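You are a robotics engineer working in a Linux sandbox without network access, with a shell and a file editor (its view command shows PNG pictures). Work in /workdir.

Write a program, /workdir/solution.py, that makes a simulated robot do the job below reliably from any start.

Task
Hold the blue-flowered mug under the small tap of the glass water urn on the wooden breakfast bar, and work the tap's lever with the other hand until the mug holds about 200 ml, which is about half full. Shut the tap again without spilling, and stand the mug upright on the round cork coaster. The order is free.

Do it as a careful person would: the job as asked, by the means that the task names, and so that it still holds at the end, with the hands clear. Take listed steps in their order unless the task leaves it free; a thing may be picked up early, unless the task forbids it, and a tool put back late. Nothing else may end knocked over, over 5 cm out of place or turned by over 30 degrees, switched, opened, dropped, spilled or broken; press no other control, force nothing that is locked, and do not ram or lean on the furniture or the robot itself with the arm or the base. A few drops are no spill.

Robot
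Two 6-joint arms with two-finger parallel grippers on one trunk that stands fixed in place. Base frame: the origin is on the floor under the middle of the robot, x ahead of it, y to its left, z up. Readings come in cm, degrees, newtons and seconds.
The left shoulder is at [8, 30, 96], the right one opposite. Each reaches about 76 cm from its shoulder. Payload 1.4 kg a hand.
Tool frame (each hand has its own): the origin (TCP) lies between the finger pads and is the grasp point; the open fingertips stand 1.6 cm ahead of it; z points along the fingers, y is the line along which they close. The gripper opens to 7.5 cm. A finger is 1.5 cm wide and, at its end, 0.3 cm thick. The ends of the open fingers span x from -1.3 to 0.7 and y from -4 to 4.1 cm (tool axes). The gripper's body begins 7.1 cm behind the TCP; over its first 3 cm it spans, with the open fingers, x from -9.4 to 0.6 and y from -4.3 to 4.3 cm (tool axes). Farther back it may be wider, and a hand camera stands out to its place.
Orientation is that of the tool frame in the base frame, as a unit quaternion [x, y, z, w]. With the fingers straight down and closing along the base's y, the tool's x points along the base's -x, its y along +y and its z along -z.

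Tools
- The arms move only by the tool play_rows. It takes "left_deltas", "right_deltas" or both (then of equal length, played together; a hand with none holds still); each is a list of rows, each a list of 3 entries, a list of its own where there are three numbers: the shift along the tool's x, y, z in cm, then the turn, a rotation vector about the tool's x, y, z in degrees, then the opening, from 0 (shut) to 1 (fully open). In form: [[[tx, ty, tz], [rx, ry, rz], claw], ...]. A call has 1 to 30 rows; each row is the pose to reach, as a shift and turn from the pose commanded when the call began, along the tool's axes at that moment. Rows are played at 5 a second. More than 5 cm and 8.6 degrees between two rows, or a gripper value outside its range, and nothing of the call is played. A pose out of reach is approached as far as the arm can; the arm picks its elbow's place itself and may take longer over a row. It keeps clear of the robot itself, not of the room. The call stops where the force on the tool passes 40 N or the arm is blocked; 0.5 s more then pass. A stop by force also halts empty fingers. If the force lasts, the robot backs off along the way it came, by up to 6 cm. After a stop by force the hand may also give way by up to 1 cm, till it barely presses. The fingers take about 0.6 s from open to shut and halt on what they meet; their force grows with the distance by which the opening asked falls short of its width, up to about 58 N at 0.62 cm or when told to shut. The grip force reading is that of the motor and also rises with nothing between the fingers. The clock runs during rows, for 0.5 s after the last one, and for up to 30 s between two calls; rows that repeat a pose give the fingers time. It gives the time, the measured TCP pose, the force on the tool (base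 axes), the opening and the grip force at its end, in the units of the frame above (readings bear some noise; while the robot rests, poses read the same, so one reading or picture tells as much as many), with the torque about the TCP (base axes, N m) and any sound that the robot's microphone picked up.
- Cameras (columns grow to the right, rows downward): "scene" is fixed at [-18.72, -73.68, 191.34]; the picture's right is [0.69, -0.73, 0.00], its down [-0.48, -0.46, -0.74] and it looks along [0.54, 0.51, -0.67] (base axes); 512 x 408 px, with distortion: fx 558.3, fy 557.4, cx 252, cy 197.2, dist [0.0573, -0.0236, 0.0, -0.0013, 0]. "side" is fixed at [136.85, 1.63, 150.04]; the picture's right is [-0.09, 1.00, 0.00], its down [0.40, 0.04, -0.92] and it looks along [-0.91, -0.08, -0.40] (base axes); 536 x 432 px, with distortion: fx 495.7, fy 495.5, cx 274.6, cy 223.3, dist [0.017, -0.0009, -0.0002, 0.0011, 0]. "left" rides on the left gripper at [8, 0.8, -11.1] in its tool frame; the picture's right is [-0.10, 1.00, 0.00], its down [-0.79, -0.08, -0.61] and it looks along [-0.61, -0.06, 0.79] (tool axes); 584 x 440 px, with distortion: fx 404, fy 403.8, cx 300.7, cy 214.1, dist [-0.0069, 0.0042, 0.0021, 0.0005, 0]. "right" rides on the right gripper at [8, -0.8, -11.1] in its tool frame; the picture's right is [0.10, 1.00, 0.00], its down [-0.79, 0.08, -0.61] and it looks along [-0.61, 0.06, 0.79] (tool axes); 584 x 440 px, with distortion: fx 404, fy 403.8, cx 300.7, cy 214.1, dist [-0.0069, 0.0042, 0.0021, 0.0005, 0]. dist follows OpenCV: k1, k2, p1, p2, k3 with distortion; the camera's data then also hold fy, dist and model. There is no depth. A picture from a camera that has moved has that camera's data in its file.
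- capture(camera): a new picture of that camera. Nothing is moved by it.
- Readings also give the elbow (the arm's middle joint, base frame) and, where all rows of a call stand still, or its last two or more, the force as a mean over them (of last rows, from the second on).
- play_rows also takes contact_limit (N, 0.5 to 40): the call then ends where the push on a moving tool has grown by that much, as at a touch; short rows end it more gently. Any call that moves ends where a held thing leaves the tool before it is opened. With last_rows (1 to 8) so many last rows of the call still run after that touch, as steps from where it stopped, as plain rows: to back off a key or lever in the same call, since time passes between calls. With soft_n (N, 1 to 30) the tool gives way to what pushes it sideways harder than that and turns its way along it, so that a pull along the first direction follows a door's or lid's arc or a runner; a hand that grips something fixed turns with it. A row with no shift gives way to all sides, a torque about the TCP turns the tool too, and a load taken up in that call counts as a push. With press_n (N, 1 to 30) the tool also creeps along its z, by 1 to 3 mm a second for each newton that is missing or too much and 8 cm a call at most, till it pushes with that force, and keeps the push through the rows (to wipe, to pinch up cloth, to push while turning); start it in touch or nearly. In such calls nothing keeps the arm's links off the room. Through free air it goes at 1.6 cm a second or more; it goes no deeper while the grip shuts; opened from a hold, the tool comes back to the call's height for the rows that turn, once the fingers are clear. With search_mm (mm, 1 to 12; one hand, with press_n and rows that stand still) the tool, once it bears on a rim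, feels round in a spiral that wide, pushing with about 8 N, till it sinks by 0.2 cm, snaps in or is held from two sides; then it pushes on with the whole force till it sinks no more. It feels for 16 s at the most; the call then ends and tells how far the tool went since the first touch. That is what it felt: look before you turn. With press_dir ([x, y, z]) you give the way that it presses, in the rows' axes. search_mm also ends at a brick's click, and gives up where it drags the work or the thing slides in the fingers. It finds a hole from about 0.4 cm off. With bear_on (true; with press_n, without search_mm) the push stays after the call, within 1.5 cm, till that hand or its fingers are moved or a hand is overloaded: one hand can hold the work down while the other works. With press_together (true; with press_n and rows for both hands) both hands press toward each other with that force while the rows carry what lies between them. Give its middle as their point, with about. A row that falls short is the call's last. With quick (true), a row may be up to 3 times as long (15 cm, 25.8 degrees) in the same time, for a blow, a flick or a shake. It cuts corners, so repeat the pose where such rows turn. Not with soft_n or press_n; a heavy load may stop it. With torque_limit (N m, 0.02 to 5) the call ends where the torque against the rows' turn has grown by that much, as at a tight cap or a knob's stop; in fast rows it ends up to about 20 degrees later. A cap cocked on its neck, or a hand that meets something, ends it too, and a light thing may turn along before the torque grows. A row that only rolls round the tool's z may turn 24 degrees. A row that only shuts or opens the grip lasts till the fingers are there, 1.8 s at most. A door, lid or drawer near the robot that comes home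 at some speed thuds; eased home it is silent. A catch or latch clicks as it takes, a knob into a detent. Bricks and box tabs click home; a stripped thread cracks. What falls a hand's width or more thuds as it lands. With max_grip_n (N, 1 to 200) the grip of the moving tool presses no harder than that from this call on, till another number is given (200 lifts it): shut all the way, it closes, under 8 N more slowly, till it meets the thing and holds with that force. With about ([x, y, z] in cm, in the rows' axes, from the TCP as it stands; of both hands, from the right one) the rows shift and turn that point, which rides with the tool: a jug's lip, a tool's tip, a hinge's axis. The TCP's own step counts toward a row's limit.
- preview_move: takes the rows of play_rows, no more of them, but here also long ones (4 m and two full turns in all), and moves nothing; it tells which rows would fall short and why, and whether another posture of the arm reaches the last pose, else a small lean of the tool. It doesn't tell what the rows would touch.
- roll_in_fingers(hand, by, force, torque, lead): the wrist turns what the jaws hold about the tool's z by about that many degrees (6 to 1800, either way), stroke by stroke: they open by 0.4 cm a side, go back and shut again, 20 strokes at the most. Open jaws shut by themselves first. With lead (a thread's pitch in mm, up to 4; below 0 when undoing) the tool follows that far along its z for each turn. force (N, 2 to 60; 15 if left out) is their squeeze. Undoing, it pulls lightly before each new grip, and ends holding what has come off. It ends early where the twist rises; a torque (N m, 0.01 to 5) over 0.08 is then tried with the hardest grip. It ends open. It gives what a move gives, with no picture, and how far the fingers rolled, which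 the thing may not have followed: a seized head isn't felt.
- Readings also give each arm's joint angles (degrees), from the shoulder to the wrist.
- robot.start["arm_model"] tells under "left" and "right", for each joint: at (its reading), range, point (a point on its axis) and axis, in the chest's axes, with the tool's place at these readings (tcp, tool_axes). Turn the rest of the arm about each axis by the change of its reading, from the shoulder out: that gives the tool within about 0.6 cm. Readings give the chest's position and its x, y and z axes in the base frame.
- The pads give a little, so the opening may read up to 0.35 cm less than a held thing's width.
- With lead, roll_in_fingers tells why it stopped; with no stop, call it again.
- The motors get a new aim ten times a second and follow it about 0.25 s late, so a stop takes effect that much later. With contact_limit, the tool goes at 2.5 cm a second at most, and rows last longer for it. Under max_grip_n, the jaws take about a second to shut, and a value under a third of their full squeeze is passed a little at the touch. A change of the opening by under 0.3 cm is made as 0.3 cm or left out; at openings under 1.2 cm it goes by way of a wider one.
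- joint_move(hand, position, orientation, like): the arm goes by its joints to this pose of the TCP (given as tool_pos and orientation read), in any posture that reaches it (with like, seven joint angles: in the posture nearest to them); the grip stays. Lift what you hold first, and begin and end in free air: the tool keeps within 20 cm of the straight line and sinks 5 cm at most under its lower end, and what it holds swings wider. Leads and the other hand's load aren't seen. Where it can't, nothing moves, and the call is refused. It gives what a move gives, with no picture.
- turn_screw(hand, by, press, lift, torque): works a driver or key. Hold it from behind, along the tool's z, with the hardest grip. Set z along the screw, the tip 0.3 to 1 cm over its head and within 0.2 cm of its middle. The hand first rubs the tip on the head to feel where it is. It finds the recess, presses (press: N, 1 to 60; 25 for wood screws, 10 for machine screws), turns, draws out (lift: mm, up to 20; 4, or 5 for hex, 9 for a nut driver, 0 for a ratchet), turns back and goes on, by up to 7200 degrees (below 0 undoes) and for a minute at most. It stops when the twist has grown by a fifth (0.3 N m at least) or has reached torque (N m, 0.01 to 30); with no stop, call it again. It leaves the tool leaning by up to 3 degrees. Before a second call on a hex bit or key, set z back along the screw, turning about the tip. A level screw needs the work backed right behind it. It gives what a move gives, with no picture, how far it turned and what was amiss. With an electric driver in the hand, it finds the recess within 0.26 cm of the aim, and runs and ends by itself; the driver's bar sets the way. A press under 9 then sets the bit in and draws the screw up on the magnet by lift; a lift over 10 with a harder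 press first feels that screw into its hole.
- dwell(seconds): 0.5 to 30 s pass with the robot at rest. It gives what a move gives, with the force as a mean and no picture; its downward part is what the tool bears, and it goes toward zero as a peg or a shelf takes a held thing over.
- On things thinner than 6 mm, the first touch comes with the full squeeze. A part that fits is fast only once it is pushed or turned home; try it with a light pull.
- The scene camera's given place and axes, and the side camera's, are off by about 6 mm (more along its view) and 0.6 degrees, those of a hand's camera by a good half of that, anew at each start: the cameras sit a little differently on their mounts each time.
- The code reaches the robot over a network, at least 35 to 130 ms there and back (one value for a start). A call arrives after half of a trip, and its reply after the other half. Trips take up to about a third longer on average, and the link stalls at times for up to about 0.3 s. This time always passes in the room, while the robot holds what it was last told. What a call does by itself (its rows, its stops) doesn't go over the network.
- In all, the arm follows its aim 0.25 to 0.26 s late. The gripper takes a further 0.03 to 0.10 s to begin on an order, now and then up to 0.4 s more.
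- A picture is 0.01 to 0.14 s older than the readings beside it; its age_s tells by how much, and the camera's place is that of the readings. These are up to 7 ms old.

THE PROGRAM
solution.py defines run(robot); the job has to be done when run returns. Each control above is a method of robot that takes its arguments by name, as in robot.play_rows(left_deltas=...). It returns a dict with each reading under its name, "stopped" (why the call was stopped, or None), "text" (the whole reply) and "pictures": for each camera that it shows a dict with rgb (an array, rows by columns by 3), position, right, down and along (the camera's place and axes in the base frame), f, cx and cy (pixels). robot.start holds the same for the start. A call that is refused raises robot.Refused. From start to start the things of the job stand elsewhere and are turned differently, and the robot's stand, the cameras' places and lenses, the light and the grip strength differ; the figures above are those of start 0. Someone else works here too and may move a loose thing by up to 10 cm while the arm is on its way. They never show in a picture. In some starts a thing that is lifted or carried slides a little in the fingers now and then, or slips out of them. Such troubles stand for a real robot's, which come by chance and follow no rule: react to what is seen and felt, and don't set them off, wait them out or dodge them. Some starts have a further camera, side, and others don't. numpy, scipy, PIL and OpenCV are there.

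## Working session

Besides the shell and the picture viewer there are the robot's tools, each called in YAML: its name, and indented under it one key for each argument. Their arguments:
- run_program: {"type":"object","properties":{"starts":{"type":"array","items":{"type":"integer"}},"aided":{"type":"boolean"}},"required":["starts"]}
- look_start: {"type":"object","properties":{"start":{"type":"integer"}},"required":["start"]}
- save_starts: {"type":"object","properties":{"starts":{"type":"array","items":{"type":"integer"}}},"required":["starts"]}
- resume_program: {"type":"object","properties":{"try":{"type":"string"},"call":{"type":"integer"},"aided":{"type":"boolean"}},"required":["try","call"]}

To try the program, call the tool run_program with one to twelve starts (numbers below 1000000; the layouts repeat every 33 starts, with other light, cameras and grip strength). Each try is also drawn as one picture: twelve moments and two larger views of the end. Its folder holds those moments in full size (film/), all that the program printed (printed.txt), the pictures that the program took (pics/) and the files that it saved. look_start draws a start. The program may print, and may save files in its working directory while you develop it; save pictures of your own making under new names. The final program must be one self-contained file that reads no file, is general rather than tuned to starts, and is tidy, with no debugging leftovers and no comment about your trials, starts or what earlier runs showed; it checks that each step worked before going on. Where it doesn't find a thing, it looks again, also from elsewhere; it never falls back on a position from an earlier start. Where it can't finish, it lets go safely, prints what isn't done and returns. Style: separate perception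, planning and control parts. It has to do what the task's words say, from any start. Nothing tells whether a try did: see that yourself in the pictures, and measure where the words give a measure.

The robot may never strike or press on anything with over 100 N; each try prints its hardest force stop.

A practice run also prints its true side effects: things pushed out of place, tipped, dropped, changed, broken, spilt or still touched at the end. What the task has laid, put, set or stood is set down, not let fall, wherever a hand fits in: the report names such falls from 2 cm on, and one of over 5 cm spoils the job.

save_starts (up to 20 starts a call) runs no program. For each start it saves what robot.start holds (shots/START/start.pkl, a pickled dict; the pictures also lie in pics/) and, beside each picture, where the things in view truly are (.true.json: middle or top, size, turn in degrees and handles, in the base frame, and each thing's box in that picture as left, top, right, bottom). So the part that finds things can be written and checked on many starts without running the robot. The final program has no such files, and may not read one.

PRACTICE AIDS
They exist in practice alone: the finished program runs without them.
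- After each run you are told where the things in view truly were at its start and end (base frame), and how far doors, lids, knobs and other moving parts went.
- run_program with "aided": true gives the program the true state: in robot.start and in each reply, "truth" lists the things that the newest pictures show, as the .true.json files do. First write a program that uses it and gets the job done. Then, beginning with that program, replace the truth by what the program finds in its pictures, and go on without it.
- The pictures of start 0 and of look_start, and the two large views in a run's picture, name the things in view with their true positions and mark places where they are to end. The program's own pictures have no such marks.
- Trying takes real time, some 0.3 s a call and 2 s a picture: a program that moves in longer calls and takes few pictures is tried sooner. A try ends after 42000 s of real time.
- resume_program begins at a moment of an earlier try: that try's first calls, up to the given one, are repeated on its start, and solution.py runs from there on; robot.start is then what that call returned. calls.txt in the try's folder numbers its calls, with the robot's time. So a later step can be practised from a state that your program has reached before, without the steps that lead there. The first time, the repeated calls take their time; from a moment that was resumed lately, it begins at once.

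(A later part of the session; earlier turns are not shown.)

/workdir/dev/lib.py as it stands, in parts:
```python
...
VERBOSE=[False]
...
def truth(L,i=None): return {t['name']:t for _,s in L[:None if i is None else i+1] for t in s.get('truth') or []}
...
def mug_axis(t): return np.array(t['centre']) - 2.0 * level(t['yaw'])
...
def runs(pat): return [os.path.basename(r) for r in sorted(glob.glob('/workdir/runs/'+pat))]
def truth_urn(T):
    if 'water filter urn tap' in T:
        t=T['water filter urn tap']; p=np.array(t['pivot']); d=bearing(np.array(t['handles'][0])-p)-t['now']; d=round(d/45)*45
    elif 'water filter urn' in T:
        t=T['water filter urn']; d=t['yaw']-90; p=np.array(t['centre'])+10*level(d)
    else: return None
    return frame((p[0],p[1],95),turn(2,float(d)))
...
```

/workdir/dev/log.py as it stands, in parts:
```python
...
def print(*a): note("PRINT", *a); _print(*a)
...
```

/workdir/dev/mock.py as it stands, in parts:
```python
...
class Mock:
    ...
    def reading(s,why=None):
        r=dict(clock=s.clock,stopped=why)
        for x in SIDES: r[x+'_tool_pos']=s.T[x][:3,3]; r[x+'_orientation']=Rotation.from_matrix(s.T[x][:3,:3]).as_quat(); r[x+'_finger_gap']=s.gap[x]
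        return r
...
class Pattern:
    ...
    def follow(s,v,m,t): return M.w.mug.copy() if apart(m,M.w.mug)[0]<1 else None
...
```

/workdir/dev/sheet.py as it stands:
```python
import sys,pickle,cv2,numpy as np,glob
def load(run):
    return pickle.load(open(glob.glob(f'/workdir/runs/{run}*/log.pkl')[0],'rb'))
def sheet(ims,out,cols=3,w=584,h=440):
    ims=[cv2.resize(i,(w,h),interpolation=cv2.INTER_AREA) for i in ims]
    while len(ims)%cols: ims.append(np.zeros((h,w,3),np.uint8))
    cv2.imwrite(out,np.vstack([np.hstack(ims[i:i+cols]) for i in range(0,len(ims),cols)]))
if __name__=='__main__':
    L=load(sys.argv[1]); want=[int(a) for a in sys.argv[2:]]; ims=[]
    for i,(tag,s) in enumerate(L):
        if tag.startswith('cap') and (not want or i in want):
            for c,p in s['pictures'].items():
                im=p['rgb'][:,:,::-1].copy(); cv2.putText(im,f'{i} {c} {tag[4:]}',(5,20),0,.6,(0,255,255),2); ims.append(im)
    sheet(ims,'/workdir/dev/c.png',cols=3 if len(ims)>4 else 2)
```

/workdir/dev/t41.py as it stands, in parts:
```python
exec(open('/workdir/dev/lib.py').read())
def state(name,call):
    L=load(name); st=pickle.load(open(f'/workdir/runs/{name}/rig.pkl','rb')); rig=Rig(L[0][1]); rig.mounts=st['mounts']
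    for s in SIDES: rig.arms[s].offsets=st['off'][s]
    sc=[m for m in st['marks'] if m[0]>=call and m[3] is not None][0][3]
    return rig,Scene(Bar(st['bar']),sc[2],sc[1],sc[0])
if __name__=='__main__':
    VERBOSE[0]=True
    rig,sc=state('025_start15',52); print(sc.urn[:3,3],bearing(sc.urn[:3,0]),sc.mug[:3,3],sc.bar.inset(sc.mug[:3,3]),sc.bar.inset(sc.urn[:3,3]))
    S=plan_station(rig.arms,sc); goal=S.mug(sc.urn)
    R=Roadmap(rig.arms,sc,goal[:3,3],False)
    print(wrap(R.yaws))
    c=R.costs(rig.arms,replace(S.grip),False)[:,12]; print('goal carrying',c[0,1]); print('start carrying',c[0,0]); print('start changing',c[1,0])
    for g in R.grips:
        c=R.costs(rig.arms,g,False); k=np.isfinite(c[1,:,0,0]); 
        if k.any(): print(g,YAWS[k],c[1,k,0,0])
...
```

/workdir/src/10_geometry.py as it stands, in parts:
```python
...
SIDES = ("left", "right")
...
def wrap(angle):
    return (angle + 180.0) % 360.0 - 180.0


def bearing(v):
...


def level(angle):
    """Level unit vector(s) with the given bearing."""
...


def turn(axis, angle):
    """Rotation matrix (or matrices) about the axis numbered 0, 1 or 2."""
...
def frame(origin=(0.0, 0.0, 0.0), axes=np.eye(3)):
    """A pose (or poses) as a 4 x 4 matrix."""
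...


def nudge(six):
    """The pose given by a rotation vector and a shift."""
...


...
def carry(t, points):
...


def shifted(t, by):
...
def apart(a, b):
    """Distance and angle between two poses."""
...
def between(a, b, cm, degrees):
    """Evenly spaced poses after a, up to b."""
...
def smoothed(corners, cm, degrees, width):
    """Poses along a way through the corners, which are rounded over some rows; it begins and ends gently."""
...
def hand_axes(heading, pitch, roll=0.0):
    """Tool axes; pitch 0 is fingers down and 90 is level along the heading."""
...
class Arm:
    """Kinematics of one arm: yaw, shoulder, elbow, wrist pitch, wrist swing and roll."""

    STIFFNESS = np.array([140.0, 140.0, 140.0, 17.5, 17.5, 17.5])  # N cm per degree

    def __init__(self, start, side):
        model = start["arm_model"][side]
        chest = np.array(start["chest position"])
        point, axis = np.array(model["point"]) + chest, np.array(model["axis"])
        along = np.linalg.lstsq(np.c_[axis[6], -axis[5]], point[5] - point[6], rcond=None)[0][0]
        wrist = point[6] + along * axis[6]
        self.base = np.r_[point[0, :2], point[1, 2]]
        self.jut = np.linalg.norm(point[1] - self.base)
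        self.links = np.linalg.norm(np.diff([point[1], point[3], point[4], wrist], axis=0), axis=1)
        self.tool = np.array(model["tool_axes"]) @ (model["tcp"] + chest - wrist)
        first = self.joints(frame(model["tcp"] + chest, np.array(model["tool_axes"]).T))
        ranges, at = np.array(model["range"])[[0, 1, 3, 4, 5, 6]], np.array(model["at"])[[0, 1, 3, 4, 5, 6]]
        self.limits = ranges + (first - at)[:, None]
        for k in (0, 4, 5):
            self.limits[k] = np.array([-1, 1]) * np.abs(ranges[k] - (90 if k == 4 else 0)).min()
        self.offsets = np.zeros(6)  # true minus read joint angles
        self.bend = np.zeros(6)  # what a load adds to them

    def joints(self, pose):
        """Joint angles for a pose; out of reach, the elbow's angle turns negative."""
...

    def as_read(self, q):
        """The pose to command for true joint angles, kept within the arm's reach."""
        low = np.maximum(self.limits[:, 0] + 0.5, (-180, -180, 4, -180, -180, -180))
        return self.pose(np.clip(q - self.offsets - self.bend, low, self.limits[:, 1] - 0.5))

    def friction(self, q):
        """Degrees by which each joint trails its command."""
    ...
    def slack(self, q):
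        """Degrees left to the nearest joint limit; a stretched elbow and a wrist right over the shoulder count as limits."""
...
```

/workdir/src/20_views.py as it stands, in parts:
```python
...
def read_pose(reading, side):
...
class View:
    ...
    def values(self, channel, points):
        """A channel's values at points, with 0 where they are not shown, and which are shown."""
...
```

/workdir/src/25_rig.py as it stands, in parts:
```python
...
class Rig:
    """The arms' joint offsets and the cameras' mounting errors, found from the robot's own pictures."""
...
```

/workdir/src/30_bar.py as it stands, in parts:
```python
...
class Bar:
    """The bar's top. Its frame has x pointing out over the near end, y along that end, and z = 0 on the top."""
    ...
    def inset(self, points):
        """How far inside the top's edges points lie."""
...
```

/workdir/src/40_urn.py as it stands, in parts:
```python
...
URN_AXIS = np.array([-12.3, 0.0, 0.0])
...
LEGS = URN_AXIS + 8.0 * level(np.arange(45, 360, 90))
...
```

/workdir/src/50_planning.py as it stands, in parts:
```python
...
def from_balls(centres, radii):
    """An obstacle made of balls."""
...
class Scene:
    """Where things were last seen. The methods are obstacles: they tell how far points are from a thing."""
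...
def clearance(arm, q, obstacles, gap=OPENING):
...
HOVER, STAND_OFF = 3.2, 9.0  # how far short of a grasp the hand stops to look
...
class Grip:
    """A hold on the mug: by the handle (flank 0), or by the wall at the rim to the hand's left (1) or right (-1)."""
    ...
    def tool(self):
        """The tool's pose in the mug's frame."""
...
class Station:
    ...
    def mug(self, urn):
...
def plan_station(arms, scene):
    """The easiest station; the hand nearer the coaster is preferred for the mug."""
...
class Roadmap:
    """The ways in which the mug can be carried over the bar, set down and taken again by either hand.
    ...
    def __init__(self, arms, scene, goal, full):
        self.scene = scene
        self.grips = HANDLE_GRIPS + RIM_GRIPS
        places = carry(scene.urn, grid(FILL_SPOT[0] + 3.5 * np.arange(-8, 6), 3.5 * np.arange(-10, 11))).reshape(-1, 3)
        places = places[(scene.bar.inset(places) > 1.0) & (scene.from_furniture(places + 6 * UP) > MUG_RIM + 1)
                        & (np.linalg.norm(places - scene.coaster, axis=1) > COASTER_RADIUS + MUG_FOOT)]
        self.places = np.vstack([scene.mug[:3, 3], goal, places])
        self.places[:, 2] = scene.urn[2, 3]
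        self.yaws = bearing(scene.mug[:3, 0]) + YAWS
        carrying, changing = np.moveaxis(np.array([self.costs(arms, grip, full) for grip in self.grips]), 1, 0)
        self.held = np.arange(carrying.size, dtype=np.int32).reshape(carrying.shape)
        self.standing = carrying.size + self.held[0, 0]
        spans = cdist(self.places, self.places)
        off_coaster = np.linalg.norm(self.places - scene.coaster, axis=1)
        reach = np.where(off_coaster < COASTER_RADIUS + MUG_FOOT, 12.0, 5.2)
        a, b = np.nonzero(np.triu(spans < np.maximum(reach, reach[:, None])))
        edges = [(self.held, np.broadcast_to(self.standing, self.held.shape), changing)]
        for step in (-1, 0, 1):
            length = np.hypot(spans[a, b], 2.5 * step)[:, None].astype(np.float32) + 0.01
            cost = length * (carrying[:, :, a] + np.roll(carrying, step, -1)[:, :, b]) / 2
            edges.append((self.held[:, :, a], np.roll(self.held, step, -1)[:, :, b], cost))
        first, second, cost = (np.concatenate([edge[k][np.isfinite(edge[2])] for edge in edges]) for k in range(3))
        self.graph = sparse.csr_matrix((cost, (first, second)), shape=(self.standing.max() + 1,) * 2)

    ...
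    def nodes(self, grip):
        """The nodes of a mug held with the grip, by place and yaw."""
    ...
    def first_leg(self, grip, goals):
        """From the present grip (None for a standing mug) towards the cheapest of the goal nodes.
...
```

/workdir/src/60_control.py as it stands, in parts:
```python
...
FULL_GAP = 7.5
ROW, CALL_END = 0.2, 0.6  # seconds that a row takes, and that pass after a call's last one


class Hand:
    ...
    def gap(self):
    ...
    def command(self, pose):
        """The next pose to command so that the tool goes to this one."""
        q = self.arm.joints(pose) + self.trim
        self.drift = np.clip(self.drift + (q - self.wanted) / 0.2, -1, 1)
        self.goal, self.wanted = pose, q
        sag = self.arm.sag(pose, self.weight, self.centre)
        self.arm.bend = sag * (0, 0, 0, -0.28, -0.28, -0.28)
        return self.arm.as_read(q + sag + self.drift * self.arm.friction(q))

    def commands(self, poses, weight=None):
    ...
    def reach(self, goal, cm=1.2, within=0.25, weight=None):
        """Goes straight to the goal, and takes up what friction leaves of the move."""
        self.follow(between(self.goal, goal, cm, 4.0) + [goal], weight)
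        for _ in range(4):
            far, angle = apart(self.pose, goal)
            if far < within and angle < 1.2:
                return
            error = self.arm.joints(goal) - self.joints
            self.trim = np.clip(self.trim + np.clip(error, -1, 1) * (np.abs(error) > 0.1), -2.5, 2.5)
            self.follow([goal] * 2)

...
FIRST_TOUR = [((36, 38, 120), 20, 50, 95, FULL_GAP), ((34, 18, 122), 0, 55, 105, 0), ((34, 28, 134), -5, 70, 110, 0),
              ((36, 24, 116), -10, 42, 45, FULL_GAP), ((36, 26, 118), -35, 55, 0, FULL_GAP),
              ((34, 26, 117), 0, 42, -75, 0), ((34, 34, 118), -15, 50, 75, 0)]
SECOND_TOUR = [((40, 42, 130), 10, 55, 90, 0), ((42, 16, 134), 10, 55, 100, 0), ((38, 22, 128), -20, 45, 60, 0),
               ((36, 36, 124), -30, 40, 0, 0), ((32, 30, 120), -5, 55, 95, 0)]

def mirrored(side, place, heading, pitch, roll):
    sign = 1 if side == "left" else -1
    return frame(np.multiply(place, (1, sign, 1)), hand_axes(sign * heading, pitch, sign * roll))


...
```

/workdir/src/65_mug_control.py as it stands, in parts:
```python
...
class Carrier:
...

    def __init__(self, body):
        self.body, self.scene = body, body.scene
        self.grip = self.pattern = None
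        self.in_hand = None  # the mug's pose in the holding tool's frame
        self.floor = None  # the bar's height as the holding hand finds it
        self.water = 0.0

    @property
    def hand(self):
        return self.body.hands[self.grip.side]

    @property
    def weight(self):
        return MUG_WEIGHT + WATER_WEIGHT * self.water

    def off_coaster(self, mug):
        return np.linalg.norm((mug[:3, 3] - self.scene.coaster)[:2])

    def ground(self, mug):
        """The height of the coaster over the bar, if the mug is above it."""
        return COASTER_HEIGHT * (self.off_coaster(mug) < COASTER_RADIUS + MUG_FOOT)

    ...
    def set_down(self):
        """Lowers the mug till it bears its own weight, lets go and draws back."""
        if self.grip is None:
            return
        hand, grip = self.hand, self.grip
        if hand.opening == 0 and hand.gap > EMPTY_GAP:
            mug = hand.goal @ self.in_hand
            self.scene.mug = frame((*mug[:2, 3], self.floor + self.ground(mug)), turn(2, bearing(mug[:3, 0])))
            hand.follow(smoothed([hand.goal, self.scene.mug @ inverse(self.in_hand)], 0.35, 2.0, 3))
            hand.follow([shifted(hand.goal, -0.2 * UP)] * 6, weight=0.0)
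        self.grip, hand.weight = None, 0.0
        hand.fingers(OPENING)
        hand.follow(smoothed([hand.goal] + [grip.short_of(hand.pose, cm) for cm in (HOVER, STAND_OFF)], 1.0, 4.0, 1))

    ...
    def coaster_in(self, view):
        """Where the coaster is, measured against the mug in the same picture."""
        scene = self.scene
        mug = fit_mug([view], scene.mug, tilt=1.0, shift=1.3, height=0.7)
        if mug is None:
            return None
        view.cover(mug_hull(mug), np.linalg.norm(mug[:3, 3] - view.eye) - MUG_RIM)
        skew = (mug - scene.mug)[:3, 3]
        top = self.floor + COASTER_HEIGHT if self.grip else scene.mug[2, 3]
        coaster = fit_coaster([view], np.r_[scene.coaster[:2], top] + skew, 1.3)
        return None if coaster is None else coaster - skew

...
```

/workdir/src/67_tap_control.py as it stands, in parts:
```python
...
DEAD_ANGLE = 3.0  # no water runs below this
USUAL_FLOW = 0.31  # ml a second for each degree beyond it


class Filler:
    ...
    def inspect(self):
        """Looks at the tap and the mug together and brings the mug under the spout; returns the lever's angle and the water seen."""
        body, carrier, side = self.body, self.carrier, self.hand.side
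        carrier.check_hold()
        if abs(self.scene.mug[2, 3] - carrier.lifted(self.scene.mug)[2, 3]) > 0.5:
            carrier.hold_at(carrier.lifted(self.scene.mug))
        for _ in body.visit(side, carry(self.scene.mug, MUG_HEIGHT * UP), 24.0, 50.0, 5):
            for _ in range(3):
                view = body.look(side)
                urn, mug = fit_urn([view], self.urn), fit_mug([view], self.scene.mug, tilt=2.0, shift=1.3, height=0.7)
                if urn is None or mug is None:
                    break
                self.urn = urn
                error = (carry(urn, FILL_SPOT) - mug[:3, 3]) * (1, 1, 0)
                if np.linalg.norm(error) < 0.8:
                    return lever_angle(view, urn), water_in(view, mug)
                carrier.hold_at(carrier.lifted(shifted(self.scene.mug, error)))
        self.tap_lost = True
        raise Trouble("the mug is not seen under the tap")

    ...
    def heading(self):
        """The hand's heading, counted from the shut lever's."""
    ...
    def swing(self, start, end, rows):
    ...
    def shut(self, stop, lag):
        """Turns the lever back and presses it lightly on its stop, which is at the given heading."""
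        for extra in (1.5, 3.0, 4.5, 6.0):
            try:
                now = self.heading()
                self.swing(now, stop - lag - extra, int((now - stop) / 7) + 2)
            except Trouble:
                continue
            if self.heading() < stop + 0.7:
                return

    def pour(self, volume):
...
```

```bash
cd /workdir; cp -r src dev/src_before_031; python3 - <<'EOF'
import re
def sub(f,a,b):
    t=open(f).read(); assert t.count(a)==1,(f,a,t.count(a)); open(f,'w').write(t.replace(a,b))
sub('src/10_geometry.py','''    def as_read(self, q):''','''    def attainable(self, pose):
        """The nearest pose within reach: a wrist at its limit gives up some turn, and a stretched arm some distance, but no height."""
        for _ in range(3):
            q = self.joints(pose)
            if self.slack(q) > 2:
                break
            q[3:] = np.clip(q - self.offsets, self.limits[:, 0] + 1.5, self.limits[:, 1] - 1.5)[3:] + self.offsets[3:]
            nearer = frame(pose[:3, 3] - np.arange(0, 6, 0.1)[:, None] * level(q[0]), self.pose(q)[:3, :3])
            pose = nearer[np.argmax(self.joints(nearer)[:, 2] > 14)]
        return pose

    def as_read(self, q):''')
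sub('src/60_control.py','''        q = self.arm.joints(pose) + self.trim
        self.drift = np.clip(self.drift + (q - self.wanted) / 0.2, -1, 1)
        self.goal, self.wanted = pose, q
        sag = self.arm.sag(pose, self.weight, self.centre)
        self.arm.bend = sag * (0, 0, 0, -0.28, -0.28, -0.28)
        return self.arm.as_read(q + sag + self.drift * self.arm.friction(q))
''','''        arm = self.arm
        self.goal = arm.attainable(pose)
        q = arm.joints(self.goal)
        self.drift = np.clip(self.drift + (q + self.trim - self.wanted) / 0.2, -1, 1)
        self.wanted = q + self.trim
        sag = arm.sag(self.goal, self.weight, self.centre)
        arm.bend = sag * (0, 0, 0, -0.28, -0.28, -0.28)
        lead = self.trim + sag + self.drift * arm.friction(q)
        far = apart(arm.pose(q + lead - arm.bend), self.goal)[0]
        return arm.as_read(q + lead * LONGEST_LEAD / max(far, LONGEST_LEAD))
''')
sub('src/60_control.py','''ROW, CALL_END = 0.2, 0.6  # seconds that a row takes, and that pass after a call's last one
''','''ROW, CALL_END = 0.2, 0.6  # seconds that a row takes, and that pass after a call's last one
LONGEST_LEAD = 7.0  # an arm that trails its command by much more counts as blocked
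''')
sub('src/60_control.py','''        self.follow(between(self.goal, goal, cm, 4.0) + [goal], weight)
''','''        goal = self.arm.attainable(goal)
        self.follow(between(self.goal, goal, cm, 4.0) + [goal], weight)
''')
sub('src/60_control.py','''    @property
    def balls(self):''','''    @property
    def twist(self):
        """The torque on the tool about the vertical."""
        return self.body.reading[f"{self.side}_ft_torque"][2]

    @property
    def balls(self):''')
sub('src/65_mug_control.py','for cm in (HOVER, STAND_OFF)], 1.0, 4.0, 1))','for cm in (1.0, STAND_OFF)], 1.0, 4.0, 1))')
sub('src/65_mug_control.py','tilt=1.0, shift=1.3, height=0.7)','tilt=1.0, shift=1.3, height=1.1)')
sub('src/67_tap_control.py','tilt=2.0, shift=1.3, height=0.7)','tilt=2.0, shift=1.3, height=1.1)')
sub('src/67_tap_control.py','''        """Turns the lever back and presses it lightly on its stop, which is at the given heading."""
        for extra in (1.5, 3.0, 4.5, 6.0):
            try:
                now = self.heading()
                self.swing(now, stop - lag - extra, int((now - stop) / 7) + 2)
            except Trouble:
                continue
            if self.heading() < stop + 0.7:
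                return
''','''        """Turns the lever back to the given heading, and on till its stop is felt."""
        for extra in (1.5, 2.7, 3.9, 5.1):
            with suppress(Trouble):
                now = self.heading()
                self.swing(now, stop - lag - extra, max(int((now - stop) / 7), 0) + 2)
                if self.heading() < stop + 0.7 and self.hand.twist > STOP_TWIST:
                    return
''')
sub('src/67_tap_control.py','''USUAL_FLOW = 0.31  # ml a second for each degree beyond it
''','''USUAL_FLOW = 0.31  # ml a second for each degree beyond it
STOP_TWIST = 0.4  # N m, clearly more than the lever's friction
''')
sub('src/50_planning.py','''        a, b = np.nonzero(np.triu(spans''','''        reach[0] = max(reach[0], spans[0, 2:].min() + 2.5)
        a, b = np.nonzero(np.triu(spans''')
sub('dev/mock.py',"r[x+'_finger_gap']=s.gap[x]","r[x+'_finger_gap']=s.gap[x]; r[x+'_ft_torque']=[0,0,.6]")
EOF
cd dev; cat > t56.py <<'EOF'
exec(open('/workdir/dev/t41.py').read().split("if __name__")[0])
VERBOSE[0]=True
rig,sc=state('029_start126',63)
S=plan_station(rig.arms,sc); goal=S.mug(sc.urn); R=Roadmap(rig.arms,sc,goal[:3,3],False)
g,poses,arr=R.first_leg(None,R.nodes(S.grip)[1,np.abs(wrap(R.yaws-bearing(goal[:3,0])))<15]); print([(p[:2,3].round(1),round(bearing(p[:3,0]))) for p in poses])
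rig,sc=state('029_start109',41); arm=rig.arms['right']; g=Grip('right',74,1,15.)
P=frame((53,3,96.6),turn(2,-23))@g.tool()
for tilt in ((0,0,0),(3,-5.5,4),(-3,5.5,-4),(10,0,0),(0,-12,0),(0,12,0)):
    Q=P@nudge(np.r_[tilt,0,0,0]); A=arm.attainable(Q); print(tilt,arm.joints(Q),arm.slack(arm.joints(Q)).round(1),'->',arm.joints(A),(A-Q)[:3,3],np.round(apart(A,Q)[1],1))
EOF
python3 t56.py; cat mocks.sh
```

```text
   station (np.float64(8.061009274984565), Station(grip=Grip(side='right', pitch=65, flank=0, heading=180.0), yaw=np.float64(105.0), pitch=80, angle=35))
   legs 114 [('r', 65, 0, 180, [56.0, -6.0], -125)]
[(array([ 58.8, -23.1]), 160), (array([ 50.8, -20.5]), 175), (array([ 50.8, -15.5]), -170), (array([ 50.8, -10.6]), -155), (array([53.2, -8.1]), -140), (array([55.7, -5.6]), -125)]
(0, 0, 0) [ 49.04  44.11  37.63  36.9  -55.05  18.91] 10.9 -> [ 49.04  44.11  37.63  36.9  -55.05  18.91] [0. 0. 0.] 0.0
(3, -5.5, 4) [ 50.04  42.21  46.28  22.74 -60.51  16.86] 16.5 -> [ 50.04  42.21  46.28  22.74 -60.51  16.86] [0. 0. 0.] 0.0
(-3, 5.5, -4) [ 47.96  48.53  24.89  51.36 -49.48  19.42] 4.8 -> [ 47.96  48.53  24.89  51.36 -49.48  19.42] [0. 0. 0.] 0.0
(10, 0, 0) [ 50.47  63.45 -14.63  64.49 -65.47  27.41] -3.0 -> [ 50.47  44.23  42.79  26.29 -65.47  27.41] [0. 0. 0.] 14.6
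(0, -12, 0) [ 50.3   38.73  60.    -1.11 -58.42   1.49] 27.5 -> [ 50.3   38.73  60.    -1.11 -58.42   1.49] [0. 0. 0.] 0.0
(0, 12, 0) [ 47.24  59.48 -30.31  75.4  -48.48  31.04] -18.7 -> [ 47.24  32.21  65.47   6.88 -48.48  31.04] [0. 0. 0.] 30.3
#!/bin/bash
# mocks.sh flags... : run all layouts in two halves, show only the odd ones
cd /workdir/dev; K=$(python3 -c "import pickle;print(*sorted(pickle.load(open('scenes.pkl','rb'))))"); A=$(echo $K | tr ' ' '\n' | awk 'NR%2'); B=$(echo $K | tr ' ' '\n' | awk 'NR%2==0')
OMP_NUM_THREADS=1 python3 mock.py $A "$@" > m1.txt 2>&1 & OMP_NUM_THREADS=1 python3 mock.py $B "$@" > m2.txt 2>&1; wait
cat m1.txt m2.txt | grep -v "^The mug stands\|held thing left\|not where it was" | uniq | awk '/^[0-9]+ [0-9]+s/ { if (odd || /\(/) print; else { s=$1":"; for(i=11;i<=NF && $i !~ /{/;i++) s=s $i; all=all " " s }; odd=0; next } { print; odd=1 } END { print all }' | cut -c1-600
```

```bash
cd /workdir; python3 - <<'EOF'
def sub(f,a,b):
    t=open(f).read(); assert t.count(a)==1,(f,a,t.count(a)); open(f,'w').write(t.replace(a,b))
sub('src/10_geometry.py','''            q[3:] = np.clip(q - self.offsets, self.limits[:, 0] + 1.5, self.limits[:, 1] - 1.5)[3:] + self.offsets[3:]
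            nearer = frame(pose[:3, 3] - np.arange(0, 6, 0.1)[:, None] * level(q[0]), self.pose(q)[:3, :3])
            pose = nearer[np.argmax(self.joints(nearer)[:, 2] > 14)]
''','''            nearer = self.joints(shifted(pose, -np.arange(0, 15, 0.1)[:, None] * level(q[0])))
            q = nearer[np.argmax(nearer[:, 2] > 14)]
            place = self.pose(q)[:3, 3]
            q[3:] = (np.clip(q - self.offsets, self.limits[:, 0] + 1.5, self.limits[:, 1] - 1.5) + self.offsets)[3:]
            pose = frame(place, self.pose(q)[:3, :3])
''')
EOF
cd dev; cat >> t56.py <<'EOF'
for dq in ((0,0,0,70,0,0),(0,0,0,0,-40,0),(0,0,0,0,0,105),(0,0,60,-115,0,0)):
    Q=arm.pose(arm.joints(P)+dq); A=arm.attainable(Q); print(dq,arm.joints(Q),arm.slack(arm.joints(Q)).round(1),'->',arm.joints(A),arm.slack(arm.joints(A)).round(1),(A-Q)[:3,3],np.round(apart(A,Q)[1],1))
print(arm.offsets)
EOF
python3 t56.py; time ./mocks.sh
```

```text
   station (np.float64(8.061009274984565), Station(grip=Grip(side='right', pitch=65, flank=0, heading=180.0), yaw=np.float64(105.0), pitch=80, angle=35))
   legs 114 [('r', 65, 0, 180, [56.0, -6.0], -125)]
[(array([ 58.8, -23.1]), 160), (array([ 50.8, -20.5]), 175), (array([ 50.8, -15.5]), -170), (array([ 50.8, -10.6]), -155), (array([53.2, -8.1]), -140), (array([55.7, -5.6]), -125)]
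(0, 0, 0) [ 49.04  44.11  37.63  36.9  -55.05  18.91] 10.9 -> [ 49.04  44.11  37.63  36.9  -55.05  18.91] [0. 0. 0.] 0.0
(3, -5.5, 4) [ 50.04  42.21  46.28  22.74 -60.51  16.86] 16.5 -> [ 50.04  42.21  46.28  22.74 -60.51  16.86] [0. 0. 0.] 0.0
(-3, 5.5, -4) [ 47.96  48.53  24.89  51.36 -49.48  19.42] 4.8 -> [ 47.96  48.53  24.89  51.36 -49.48  19.42] [0. 0. 0.] 0.0
(10, 0, 0) [ 50.47  63.45 -14.63  64.49 -65.47  27.41] -3.0 -> [ 50.47  56.16  14.    57.78 -65.47  27.41] [-0.57 -0.69  0.  ] 0.0
(0, -12, 0) [ 50.3   38.73  60.    -1.11 -58.42   1.49] 27.5 -> [ 50.3   38.73  60.    -1.11 -58.42   1.49] [0. 0. 0.] 0.0
(0, 12, 0) [ 47.24  59.48 -30.31  75.4  -48.48  31.04] -18.7 -> [ 47.24  50.61  15.12  69.14 -48.48  31.04] [-1.77 -1.91  0.  ] 0.0
(0, 0, 0, 70, 0, 0) [ 49.04  44.11  37.63 106.9  -55.05  18.91] -3.4 -> [ 49.04  39.37  44.5   99.83 -55.05  18.91] 3.6 [ 0. -0.  0.] 4.9
(0, 0, 0, 0, -40, 0) [  49.04   74.63  -60.7   224.01  -84.95 -161.09] -120.6 -> [  49.36   31.61   63.24   90.41  -84.93 -112.34] 3.8 [-4.92 -5.66 -0.  ] 162.0
(0, 0, 0, 0, 0, 105) [ 49.04  44.11  37.63  36.9  -55.05 123.91] -5.3 -> [ 48.87  44.45  35.91  38.16 -54.9  116.93] 1.6 [-0.  0.  0.] 6.8
(0, 0, 60, -115, 0, 0) [ 49.04  44.11  97.63 -78.1  -55.05  18.91] -5.6 -> [ 49.04  39.77  98.73 -67.8  -55.05  18.91] 4.7 [0. 0. 0.] 7.1
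[ 0.49  0.51  0.14  1.68 -0.72  0.57]
30 185s calls 68 pics 48 water 200 off 0.0 rH lH {'furn': 3.3, 'arms': 2.9, 'slack': 10.9, 'tap': 3.0, 'mug': (-0.1, 1), 'inset': 3.3, 'mug-urn': 1.0} 4
 0:rRlH 2:rHlH 4:rHlH 6:rHlH 8:rRrHlH 10:rRlRrHlH 12:rRrRlH 14:rHlH 16:rRrRlH 18:rRlHrHlH 20:rHlH 22:lH 27:rRrHlH 1:rRlH 3:rHlH 5:rRlH 7:rHlH 9:rRrHlH 11:rRrHlH 13:lH 15:rRrHlH 17:rRlH 19:rRrHlH 21:rRlHrHlH 23:rRrHlH 29:rRrHlH 31:rRrHlH
real	1m5.418s
user	2m1.172s
sys	0m3.862s
```

```bash
cd /workdir/dev; cat > t57.py <<'EOF'
exec(open('/workdir/dev/lib.py').read())
S=pickle.load(open('/workdir/dev/scenes.pkl','rb'))
for k in (30,0):
    st=pickle.load(open(f'/workdir/shots/{k}/start.pkl','rb')); rig=Rig(st); name,bp,u,c,m=S[k]; sc=Scene(Bar(bp),u,c,m); print(k,m[:3,3],bearing(m[:3,0]))
    for side in SIDES:
        arm=rig.arms[side]; P=read_pose(st,side); y=P[1,3]
        corners=[P,frame((28,y,90),P[:3,:3]),frame((28,y,104),hand_axes(0,20)),mirrored(side,(30,34,116),0,50,30)]
        poses=smoothed(corners,3.,6.,1); q=arm.joints(np.array(poses))
        print(side,P[:3,3],'slack',arm.slack(q).round(0),'\n mug',clearance(arm,q,[sc.from_mug],7.5).round(1))
        print(' tours',[(arm.joints(mirrored(side,*w[:4]))[4].round(),arm.slack(arm.joints(mirrored(side,*w[:4]))).round()) for w in FIRST_TOUR+SECOND_TOUR] if k==0 else '')
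EOF
python3 t57.py | sed 's/np.float64//g'
```

```text
30 [ 52.58 -28.92  95.29] 179.99999994847516
left [30.24 30.02 88.8 ] slack [30. 27. 24. 21. 18. 16. 16. 16. 17. 18. 18. 17. 15. 14.] 
 mug [50.9 51.1 51.3 51.6 52.  52.6 53.1 53.6 54.2 54.8 55.5 56.3 57.2 58. ]
 tours 
right [ 30.78 -30.27  88.42] slack [33. 32. 28. 25. 22. 18. 16. 16. 16. 17. 18. 18. 17. 15. 14.] 
 mug [-0.2  1.3  4.2  7.5  9.2 10.8 12.9 14.3 15.  15.1 15.3 15.5 15.9 16.3 16.8]
 tours 
0 [ 62.04 -31.38  94.89] 22.000000135237446
left [39.75 29.91 88.54] slack [30. 31. 32. 31. 28. 24. 21. 18. 16. 16. 16. 17. 18. 18. 17. 15. 14.] 
 mug [53.3 54.2 55.3 56.5 56.8 57.1 57.4 58.  58.7 59.2 59.7 60.4 61.1 61.9 62.7 63.6 64.5]
 tours [((16.0), (25.0)), ((39.0), (19.0)), ((16.0), (11.0)), ((7.0), (19.0)), ((-33.0), (23.0)), ((-1.0), (17.0)), ((-20.0), (17.0)), ((-3.0), (7.0)), ((40.0), (-46.0)), ((1.0), (-16.0)), ((-31.0), (-29.0)), ((8.0), (10.0))]
right [ 30.31 -30.15  88.41] slack [31. 27. 24. 21. 18. 16. 16. 16. 17. 18. 18. 17. 15. 14.] 
 mug [14.1 16.  18.3 21.  23.5 25.  25.8 26.8 27.6 27.6 27.6 27.7 28.  28.4]
 tours [((-16.0), (25.0)), ((-39.0), (19.0)), ((-16.0), (11.0)), ((-7.0), (19.0)), ((33.0), (23.0)), ((1.0), (17.0)), ((20.0), (17.0)), ((3.0), (7.0)), ((-40.0), (-46.0)), ((-1.0), (-16.0)), ((31.0), (-29.0)), ((-8.0), (10.0))]
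```

```bash
cd /workdir/dev; cat > t58.py <<'EOF'
exec(open('/workdir/dev/lib.py').read())
S=pickle.load(open('/workdir/dev/scenes.pkl','rb'))
st=pickle.load(open(f'/workdir/shots/0/start.pkl','rb')); rig=Rig(st)
T2=[((36, 44, 122), 5, 58, 90, FULL_GAP), ((35, 19, 127), 10, 64, 100, 0), ((36, 22, 119), -20, 52, 60, 0),
    ((33, 38, 121), -30, 58, 0, 0), ((32, 30, 120), -5, 55, 95, 0)]
prev=((30,34,116),0,50,30,0)
for w in FIRST_TOUR+T2:
    q={s:np.linspace(rig.arms[s].joints(mirrored(s,*prev[:4])),rig.arms[s].joints(mirrored(s,*w[:4])),10) for s in SIDES}
    mutual=min(clearance(rig.arms['left'],a,[from_balls(*rig.arms['right'].balls(b,7.5))],7.5) for a,b in zip(q['left'],q['right']))
    room=min(clearance(rig.arms[s],q[s],[sc.from_furniture,sc.from_tap,sc.from_mug],7.5).min() for s in SIDES for sc in [Scene(Bar(v[1]),*v[2:]) for v in S.values()])
    cam=mirrored('left',*w[:4])@rig.seats['left']
    print(w,'slack',rig.arms['left'].slack(q['left']).min().round(),'mutual',mutual.round(),'room',room.round(),'cam',cam[:3,3].round(),cam[:3,2]); prev=w
EOF
python3 t58.py | sed 's/np.float64//g'
```

```text
((36, 38, 120), 20, 50, 95, 7.5) slack 14.0 mutual 45.0 room 13.0 cam [ 26.  43. 128.] [ 0.71 -0.38 -0.59]
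((34, 18, 122), 0, 55, 105, 0) slack 19.0 mutual 11.0 room 12.0 cam [ 27.  25. 131.] [ 0.52 -0.57 -0.63]
((34, 28, 134), -5, 70, 110, 0) slack 11.0 mutual 11.0 room 13.0 cam [ 26.  36. 141.] [ 0.6  -0.61 -0.52]
((36, 24, 116), -10, 42, 45, 7.5) slack 11.0 mutual 29.0 room 8.0 cam [ 26.  32. 121.] [ 0.72 -0.61 -0.33]
((36, 26, 118), -35, 55, 0, 7.5) slack 19.0 mutual 29.0 room 8.0 cam [ 25.  34. 118.] [ 0.78 -0.62  0.05]
((34, 26, 117), 0, 42, -75, 0) slack 17.0 mutual 31.0 room 10.0 cam [ 24.  19. 123.] [ 0.69  0.57 -0.44]
((34, 34, 118), -15, 50, 75, 0) slack 17.0 mutual 31.0 room 10.0 cam [ 27.  44. 124.] [ 0.49 -0.76 -0.43]
((36, 44, 122), 5, 58, 90, 7.5) slack 16.0 mutual 40.0 room 15.0 cam [ 26.  51. 129.] [ 0.69 -0.55 -0.47]
((35, 19, 127), 10, 64, 100, 0) slack 16.0 mutual 8.0 room 15.0 cam [ 25.  25. 134.] [ 0.73 -0.47 -0.49]
((36, 22, 119), -20, 52, 60, 0) slack 16.0 mutual 8.0 room 10.0 cam [ 28.  33. 123.] [ 0.54 -0.79 -0.29]
((33, 38, 121), -30, 58, 0, 0) slack -4.0 mutual 28.0 room 10.0 cam [ 22.  46. 120.] [ 0.83 -0.55  0.1 ]
((32, 30, 120), -5, 55, 95, 0) slack -4.0 mutual 41.0 room 14.0 cam [ 25.  39. 128.] [ 0.53 -0.65 -0.55]
```

```bash
cd /workdir; python3 - <<'EOF'
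import re
def sub(f,a,b):
    t=open(f).read(); assert t.count(a)==1,(f,a,t.count(a)); open(f,'w').write(t.replace(a,b))
t=open('src/60_control.py').read()
a=t.index('SECOND_TOUR = ['); b=t.index('\n\n\ndef mirrored')
t=t[:a]+'''SECOND_TOUR = [((36, 44, 122), 5, 58, 90, FULL_GAP), ((35, 20, 127), 10, 64, 100, 0), ((36, 22, 119), -20, 52, 60, 0),
               ((38, 32, 119), -25, 52, 10, 0), ((32, 30, 120), -5, 55, 95, 0)]'''+t[b:]
open('src/60_control.py','w').write(t)
sub('src/10_geometry.py','''        for k in (0, 4, 5):
            self.limits[k] = np.array([-1, 1]) * np.abs(ranges[k] - (90 if k == 4 else 0)).min()
''','''        for k, either_way in ((0, np.abs(ranges[0]).min()), (4, self.WIDEST_SWING), (5, np.abs(ranges[5]).min())):
            self.limits[k] = -either_way, either_way
''')
sub('src/10_geometry.py','''17.5, 17.5, 17.5])  # N cm per degree
''','''17.5, 17.5, 17.5])  # N cm per degree
    WIDEST_SWING = 82.0  # at 90 the wrist's other two joints line up
''')
EOF
cd dev; sed -i 's/^T2=.*/T2=SECOND_TOUR/; /^    ((33, 38/d' t58.py; python3 t58.py | sed 's/np.float64//g' | tail -5; ./mocks.sh
cat > t59.py <<'EOF'
exec(open('/workdir/dev/lib.py').read())
S=pickle.load(open('/workdir/dev/scenes.pkl','rb')); rng=np.random.default_rng(int(sys.argv[1])); bad=0; n=0
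for k in sorted(S)[int(sys.argv[1])%2::2]:
    st=pickle.load(open(f'/workdir/shots/{k}/start.pkl','rb')); rig=Rig(st); name,bp,u,c,m=S[k]; sc=Scene(Bar(bp),u,c,m.copy())
    St=plan_station(rig.arms,sc); goal=St.mug(u); res=[]
    def leg(mug):
        sc.mug=mug; R=Roadmap(rig.arms,sc,goal[:3,3],False)
        return R.first_leg(None,R.nodes(St.grip)[1,np.abs(wrap(R.yaws-bearing(goal[:3,0])))<15])
    stops=[m]
    while True:
        g,p,arr=leg(stops[-1])
        if arr: break
        stops.append(p[-1])
    for j in range(10):
        base=stops[0 if j<6 else rng.integers(len(stops))]
        while True:
            M=shifted(base,rng.uniform(6,10)*level(rng.uniform(0,360))); pts=carry(M,[(0,0,0),(6,0,0)])
            legs=carry(u,LEGS)
            if sc.bar.inset(M[:3,3])>3.5 and (cdist(pts[:,:2],legs[:,:2]).min(1)>(5.4,3)).all() and np.linalg.norm((M[:3,3]-c)[:2])>8.5: break
        n+=1
        try: leg(M)
        except NoWay:
            bad+=1; print(k,'first' if base is stops[0] else 'later','from',base[:2,3].round(),'to',M[:2,3].round(),'yaw',round(bearing(M[:3,0])),'from axis',np.linalg.norm((M[:3,3]-carry(u,URN_AXIS))[:2]).round(1),'inset',sc.bar.inset(M[:3,3]).round(1))
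print(bad,n)
EOF
(OMP_NUM_THREADS=1 python3 t59.py 0 > a.txt & OMP_NUM_THREADS=1 python3 t59.py 1 > b.txt; wait; cat a.txt b.txt)
```

```text
((36, 44, 122), 5, 58, 90, 7.5) slack 16.0 mutual 40.0 room 15.0 cam [ 26.  51. 129.] [ 0.69 -0.55 -0.47]
((35, 20, 127), 10, 64, 100, 0) slack 16.0 mutual 10.0 room 15.0 cam [ 25.  26. 134.] [ 0.73 -0.47 -0.49]
((36, 22, 119), -20, 52, 60, 0) slack 17.0 mutual 10.0 room 10.0 cam [ 28.  33. 123.] [ 0.54 -0.79 -0.29]
((38, 32, 119), -25, 52, 10, 0) slack 18.0 mutual 28.0 room 10.0 cam [ 27.  40. 120.] [ 0.82 -0.57 -0.02]
((32, 30, 120), -5, 55, 95, 0) slack 10.0 mutual 41.0 room 12.0 cam [ 25.  39. 128.] [ 0.53 -0.65 -0.55]
30 185s calls 68 pics 48 water 200 off 0.0 rH lH {'furn': 3.3, 'arms': 2.9, 'slack': 10.9, 'tap': 3.0, 'mug': (-0.1, 1), 'inset': 3.3, 'mug-urn': 1.0} 4
 0:rRlH 2:rHlH 4:rHlH 6:rHlH 8:rRrHlH 10:rRlRrHlH 12:rRrRlH 14:rHlH 16:rRrRlH 18:rRlHrHlH 20:rHlH 22:lH 27:rRrHlH 1:rRlH 3:rHlH 5:rRlH 7:rHlH 9:rRrHlH 11:rRrHlH 13:lH 15:rRrHlH 17:rRlH 19:rRrHlH 21:rRlHrHlH 23:rRrHlH 29:rRrHlH 31:rRrHlH
8 first from [ 56. -31.] to [ 62. -24.] yaw -32 from axis 10.8 inset 13.6
10 first from [70. -2.] to [74.  6.] yaw 22 from axis 11.1 inset 12.4
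10 first from [70. -2.] to [77.  2.] yaw 22 from axis 15.0 inset 9.0
10 first from [70. -2.] to [72.  5.] yaw 22 from axis 11.9 inset 11.5
10 first from [70. -2.] to [79.  2.] yaw 22 from axis 15.7 inset 9.1
10 first from [70. -2.] to [75.  1.] yaw 22 from axis 16.1 inset 7.7
10 first from [70. -2.] to [74.  5.] yaw 22 from axis 11.9 inset 11.6
7 140
23 first from [ 63. -28.] to [ 72. -25.] yaw -78 from axis 17.0 inset 12.8
23 first from [ 63. -28.] to [ 67. -21.] yaw -78 from axis 11.9 inset 16.8
31 first from [ 69. -30.] to [ 77. -29.] yaw -80 from axis 27.8 inset 8.2
3 140
```

```bash
cd /workdir/dev; cat > t60.py <<'EOF'
exec(open('/workdir/dev/lib.py').read())
for name in runs('00[56]*')+runs('014*')+runs('02[569]*'):
    try: L=load(name)
    except Exception: continue
    prev=None; gaps=(7,7); U=truth_urn(truth(L)); pc=None
    for i,(t,s) in enumerate(L):
        tr={x['name']:x for x in s.get('truth') or []}
        if 'floral mug' in tr:
            x=tr['floral mug']; p=mug_axis(x)
            if 'left_finger_gap' in s: gaps=(s['left_finger_gap'],s['right_finger_gap'])
            if prev is not None and np.linalg.norm(p-prev[0])>2.5 and min(*gaps,*prev[2])>2 and x['tilt']<3:
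                d=(p-prev[0])[:2]; print(name,i,'mug',prev[0][:2].round(1),'->',p[:2].round(1),'d',np.linalg.norm(d).round(1),'dir',round(bearing(d)),'dyaw',x['yaw']-prev[1],'axis',np.linalg.norm((p-carry(U,URN_AXIS))[:2]).round(1))
            prev=(p,x['yaw'],gaps)
        if 'cork coaster' in tr:
            c=np.array(tr['cork coaster']['centre'])
            if pc is not None and np.linalg.norm(c-pc)>1.5: print(name,i,'COASTER',pc,c)
            pc=c
EOF
python3 t60.py
```

```text
(no output)
```

```bash
cd /workdir/dev; cat > t60.py <<'EOF'
exec(open('/workdir/dev/lib.py').read())
for name in runs('0[012]*'):
    if name[:3] in ('027','028','030') or not os.path.exists(f'/workdir/runs/{name}/log.pkl'): continue
    L=load(name)
    prev=None; gaps=(7,7); U=truth_urn(truth(L)); pc=None; held=False
    for i,(t,s) in enumerate(L):
        tr={x['name']:x for x in s.get('truth') or []}
        if 'left_grasp_force' in s: held|=max(s['left_grasp_force'],s['right_grasp_force'])>20 and min(s['left_finger_gap'],s['right_finger_gap'])>.2
        if 'floral mug' in tr:
            x=tr['floral mug']; p=mug_axis(x)
            if prev is not None and np.linalg.norm(p-prev[0])>2.5 and not held and x['tilt']<3:
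                d=(p-prev[0])[:2]; print(name,i,'mug',prev[0][:2].round(1),'->',p[:2].round(1),'d',np.linalg.norm(d).round(1),'dir',round(bearing(d)),'dyaw',x['yaw']-prev[1],'axis',np.linalg.norm((p-carry(U,URN_AXIS))[:2]).round(1))
            prev=(p,x['yaw']); held=False
            if 'left_grasp_force' in s: held=max(s['left_grasp_force'],s['right_grasp_force'])>20
        if 'cork coaster' in tr:
            c=np.array(tr['cork coaster']['centre'])
            if pc is not None and np.linalg.norm(c-pc)>1.5: print(name,i,'COASTER',pc,c)
            pc=c
EOF
python3 t60.py; grep -c "not where it was" ../runs/02[569]*/out.txt
```

```text
007_start36 68 mug [ 61.6 -23.9] -> [ 68.8 -20.4] d 8.0 dir 26 dyaw 7.0 axis 23.0
008_start3 65 mug [56.2  1.1] -> [63.2  2.8] d 7.2 dir 14 dyaw 3.0 axis 13.7
014_start67 71 mug [ 51.  -21.2] -> [52.9 -5.6] d 15.7 dir 83 dyaw 75.0 axis 22.8
025_start20 49 mug [ 67.4 -23.6] -> [ 61.  -20.4] d 7.2 dir 154 dyaw -20.0 axis 17.3
025_start20 51 mug [ 61.  -20.4] -> [ 55.  -14.8] d 8.2 dir 136 dyaw 335.0 axis 15.2
025_start21 75 mug [ 56.8 -27.4] -> [ 54.9 -21.3] d 6.5 dir 108 dyaw -37.0 axis 22.3
025_start21 134 mug [ 60.8 -15. ] -> [67.8 -8.1] d 9.8 dir 44 dyaw -9.0 axis 14.5
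025_start22 30 mug [ 61.8 -14.7] -> [ 67.9 -11.6] d 6.9 dir 27 dyaw -1.0 axis 17.8
025_start22 113 mug [57.7 -4.8] -> [55.7 -3.3] d 2.6 dir 143 dyaw -5.0 axis 15.9
026_start24 40 mug [ 63.8 -22.1] -> [ 62.9 -10.2] d 11.9 dir 94 dyaw 1.0 axis 16.4
026_start25 39 mug [ 56.8 -17.2] -> [ 55.2 -19.2] d 2.6 dir -129 dyaw -48.0 axis 21.4
026_start25 41 mug [ 55.3 -19.2] -> [ 51.  -20.1] d 4.4 dir -169 dyaw -53.0 axis 23.8
026_start25 63 mug [ 50.7 -19.6] -> [ 50.7 -14.7] d 4.9 dir 90 dyaw -38.0 axis 19.3
026_start25 65 mug [ 50.7 -14.7] -> [48.7 -7.4] d 7.6 dir 106 dyaw 328.0 axis 15.7
026_start25 67 mug [48.7 -7.4] -> [47.1  0.9] d 8.4 dir 101 dyaw -5.0 axis 14.8
026_start26 40 mug [ 53.7 -28.5] -> [ 53.5 -18.2] d 10.3 dir 91 dyaw 44.0 axis 24.7
026_start26 42 mug [ 53.5 -18.2] -> [53.3 -9.2] d 9.0 dir 91 dyaw 36.0 axis 20.0
026_start28 38 mug [ 65.4 -20.4] -> [ 58.4 -17.6] d 7.5 dir 158 dyaw -13.0 axis 15.4
026_start32 31 mug [ 66.7 -22.1] -> [ 72.7 -21.4] d 6.0 dir 7 dyaw -3.0 axis 17.0
026_start32 55 mug [ 73.  -21.4] -> [ 67. -17.] d 7.5 dir 144 dyaw -2.0 axis 15.6
026_start32 57 mug [ 67. -17.] -> [ 62.3 -12.3] d 6.6 dir 135 dyaw 0.0 axis 16.3
026_start48 73 mug [ 58.7 -21.1] -> [ 59.2 -10.9] d 10.2 dir 87 dyaw 309.0 axis 22.7
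029_start101 40 mug [ 60.5 -31.1] -> [ 57.5 -28.1] d 4.2 dir 135 dyaw 15.0 axis 22.0
029_start101 42 mug [ 57.5 -28.1] -> [ 52.8 -23.6] d 6.5 dir 136 dyaw 0.0 axis 21.1
029_start107 68 mug [ 54.7 -25.9] -> [ 52.2 -23.9] d 3.3 dir 142 dyaw -42.0 axis 19.2
029_start107 97 mug [ 48.2 -17.3] -> [ 54.3 -11.4] d 8.5 dir 44 dyaw -15.0 axis 16.9
029_start107 99 mug [ 54.3 -11.4] -> [59.1 -6.2] d 7.1 dir 47 dyaw 9.0 axis 15.6
029_start109 38 mug [69.6 -1.5] -> [61.5 -0.7] d 8.1 dir 174 dyaw -16.0 axis 20.0
029_start111 67 mug [ 66.2 -40.8] -> [ 58.3 -40.1] d 7.9 dir 175 dyaw 22.0 axis 23.4
029_start111 69 mug [ 58.3 -40.2] -> [ 52.8 -37. ] d 6.4 dir 150 dyaw 23.0 axis 23.9
029_start111 91 mug [ 53.3 -36.4] -> [ 53.  -33.1] d 3.3 dir 95 dyaw 44.0 axis 21.0
029_start111 93 mug [ 53.  -33.1] -> [ 49.8 -24.3] d 9.4 dir 110 dyaw 37.0 axis 19.4
029_start111 95 mug [ 49.8 -24.3] -> [ 49.5 -13.8] d 10.5 dir 91 dyaw 7.0 axis 19.7
029_start111 97 mug [ 49.5 -13.8] -> [53.2 -5. ] d 9.5 dir 68 dyaw 1.0 axis 20.8
029_start115 31 mug [ 49.9 -15.1] -> [ 49.3 -21.2] d 6.2 dir -96 dyaw -2.0 axis 26.0
029_start117 38 mug [ 51.3 -27. ] -> [ 52.6 -24.6] d 2.7 dir 62 dyaw 45.0 axis 21.2
029_start117 40 mug [ 52.6 -24.6] -> [ 50.2 -20.6] d 4.7 dir 120 dyaw 34.0 axis 20.7
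029_start117 42 mug [ 50.2 -20.6] -> [ 50.4 -12.2] d 8.3 dir 89 dyaw 25.0 axis 17.9
029_start118 42 mug [ 37.4 -18.2] -> [ 42.2 -13.6] d 6.7 dir 44 dyaw -27.0 axis 20.5
029_start126 51 mug [ 50.6 -25.3] -> [ 59.  -23.6] d 8.5 dir 11 dyaw 1.0 axis 11.0
029_start99 40 mug [ 60.1 -31. ] -> [ 56.4 -24.1] d 7.9 dir 118 dyaw 29.0 axis 18.8
029_start99 42 mug [ 56.4 -24.1] -> [ 53.1 -16.9] d 7.9 dir 115 dyaw 30.0 axis 19.1
../runs/025_start15/out.txt:0
../runs/025_start20/out.txt:1
../runs/025_start21/out.txt:0
../runs/025_start22/out.txt:1
../runs/026_start24/out.txt:0
../runs/026_start25/out.txt:0
../runs/026_start26/out.txt:0
../runs/026_start28/out.txt:0
../runs/026_start32/out.txt:1
../runs/026_start48/out.txt:1
../runs/029_start101/out.txt:0
../runs/029_start107/out.txt:0
../runs/029_start109/out.txt:8
../runs/029_start111/out.txt:0
../runs/029_start115/out.txt:1
../runs/029_start117/out.txt:0
../runs/029_start118/out.txt:0
../runs/029_start126/out.txt:1
../runs/029_start99/out.txt:1
```

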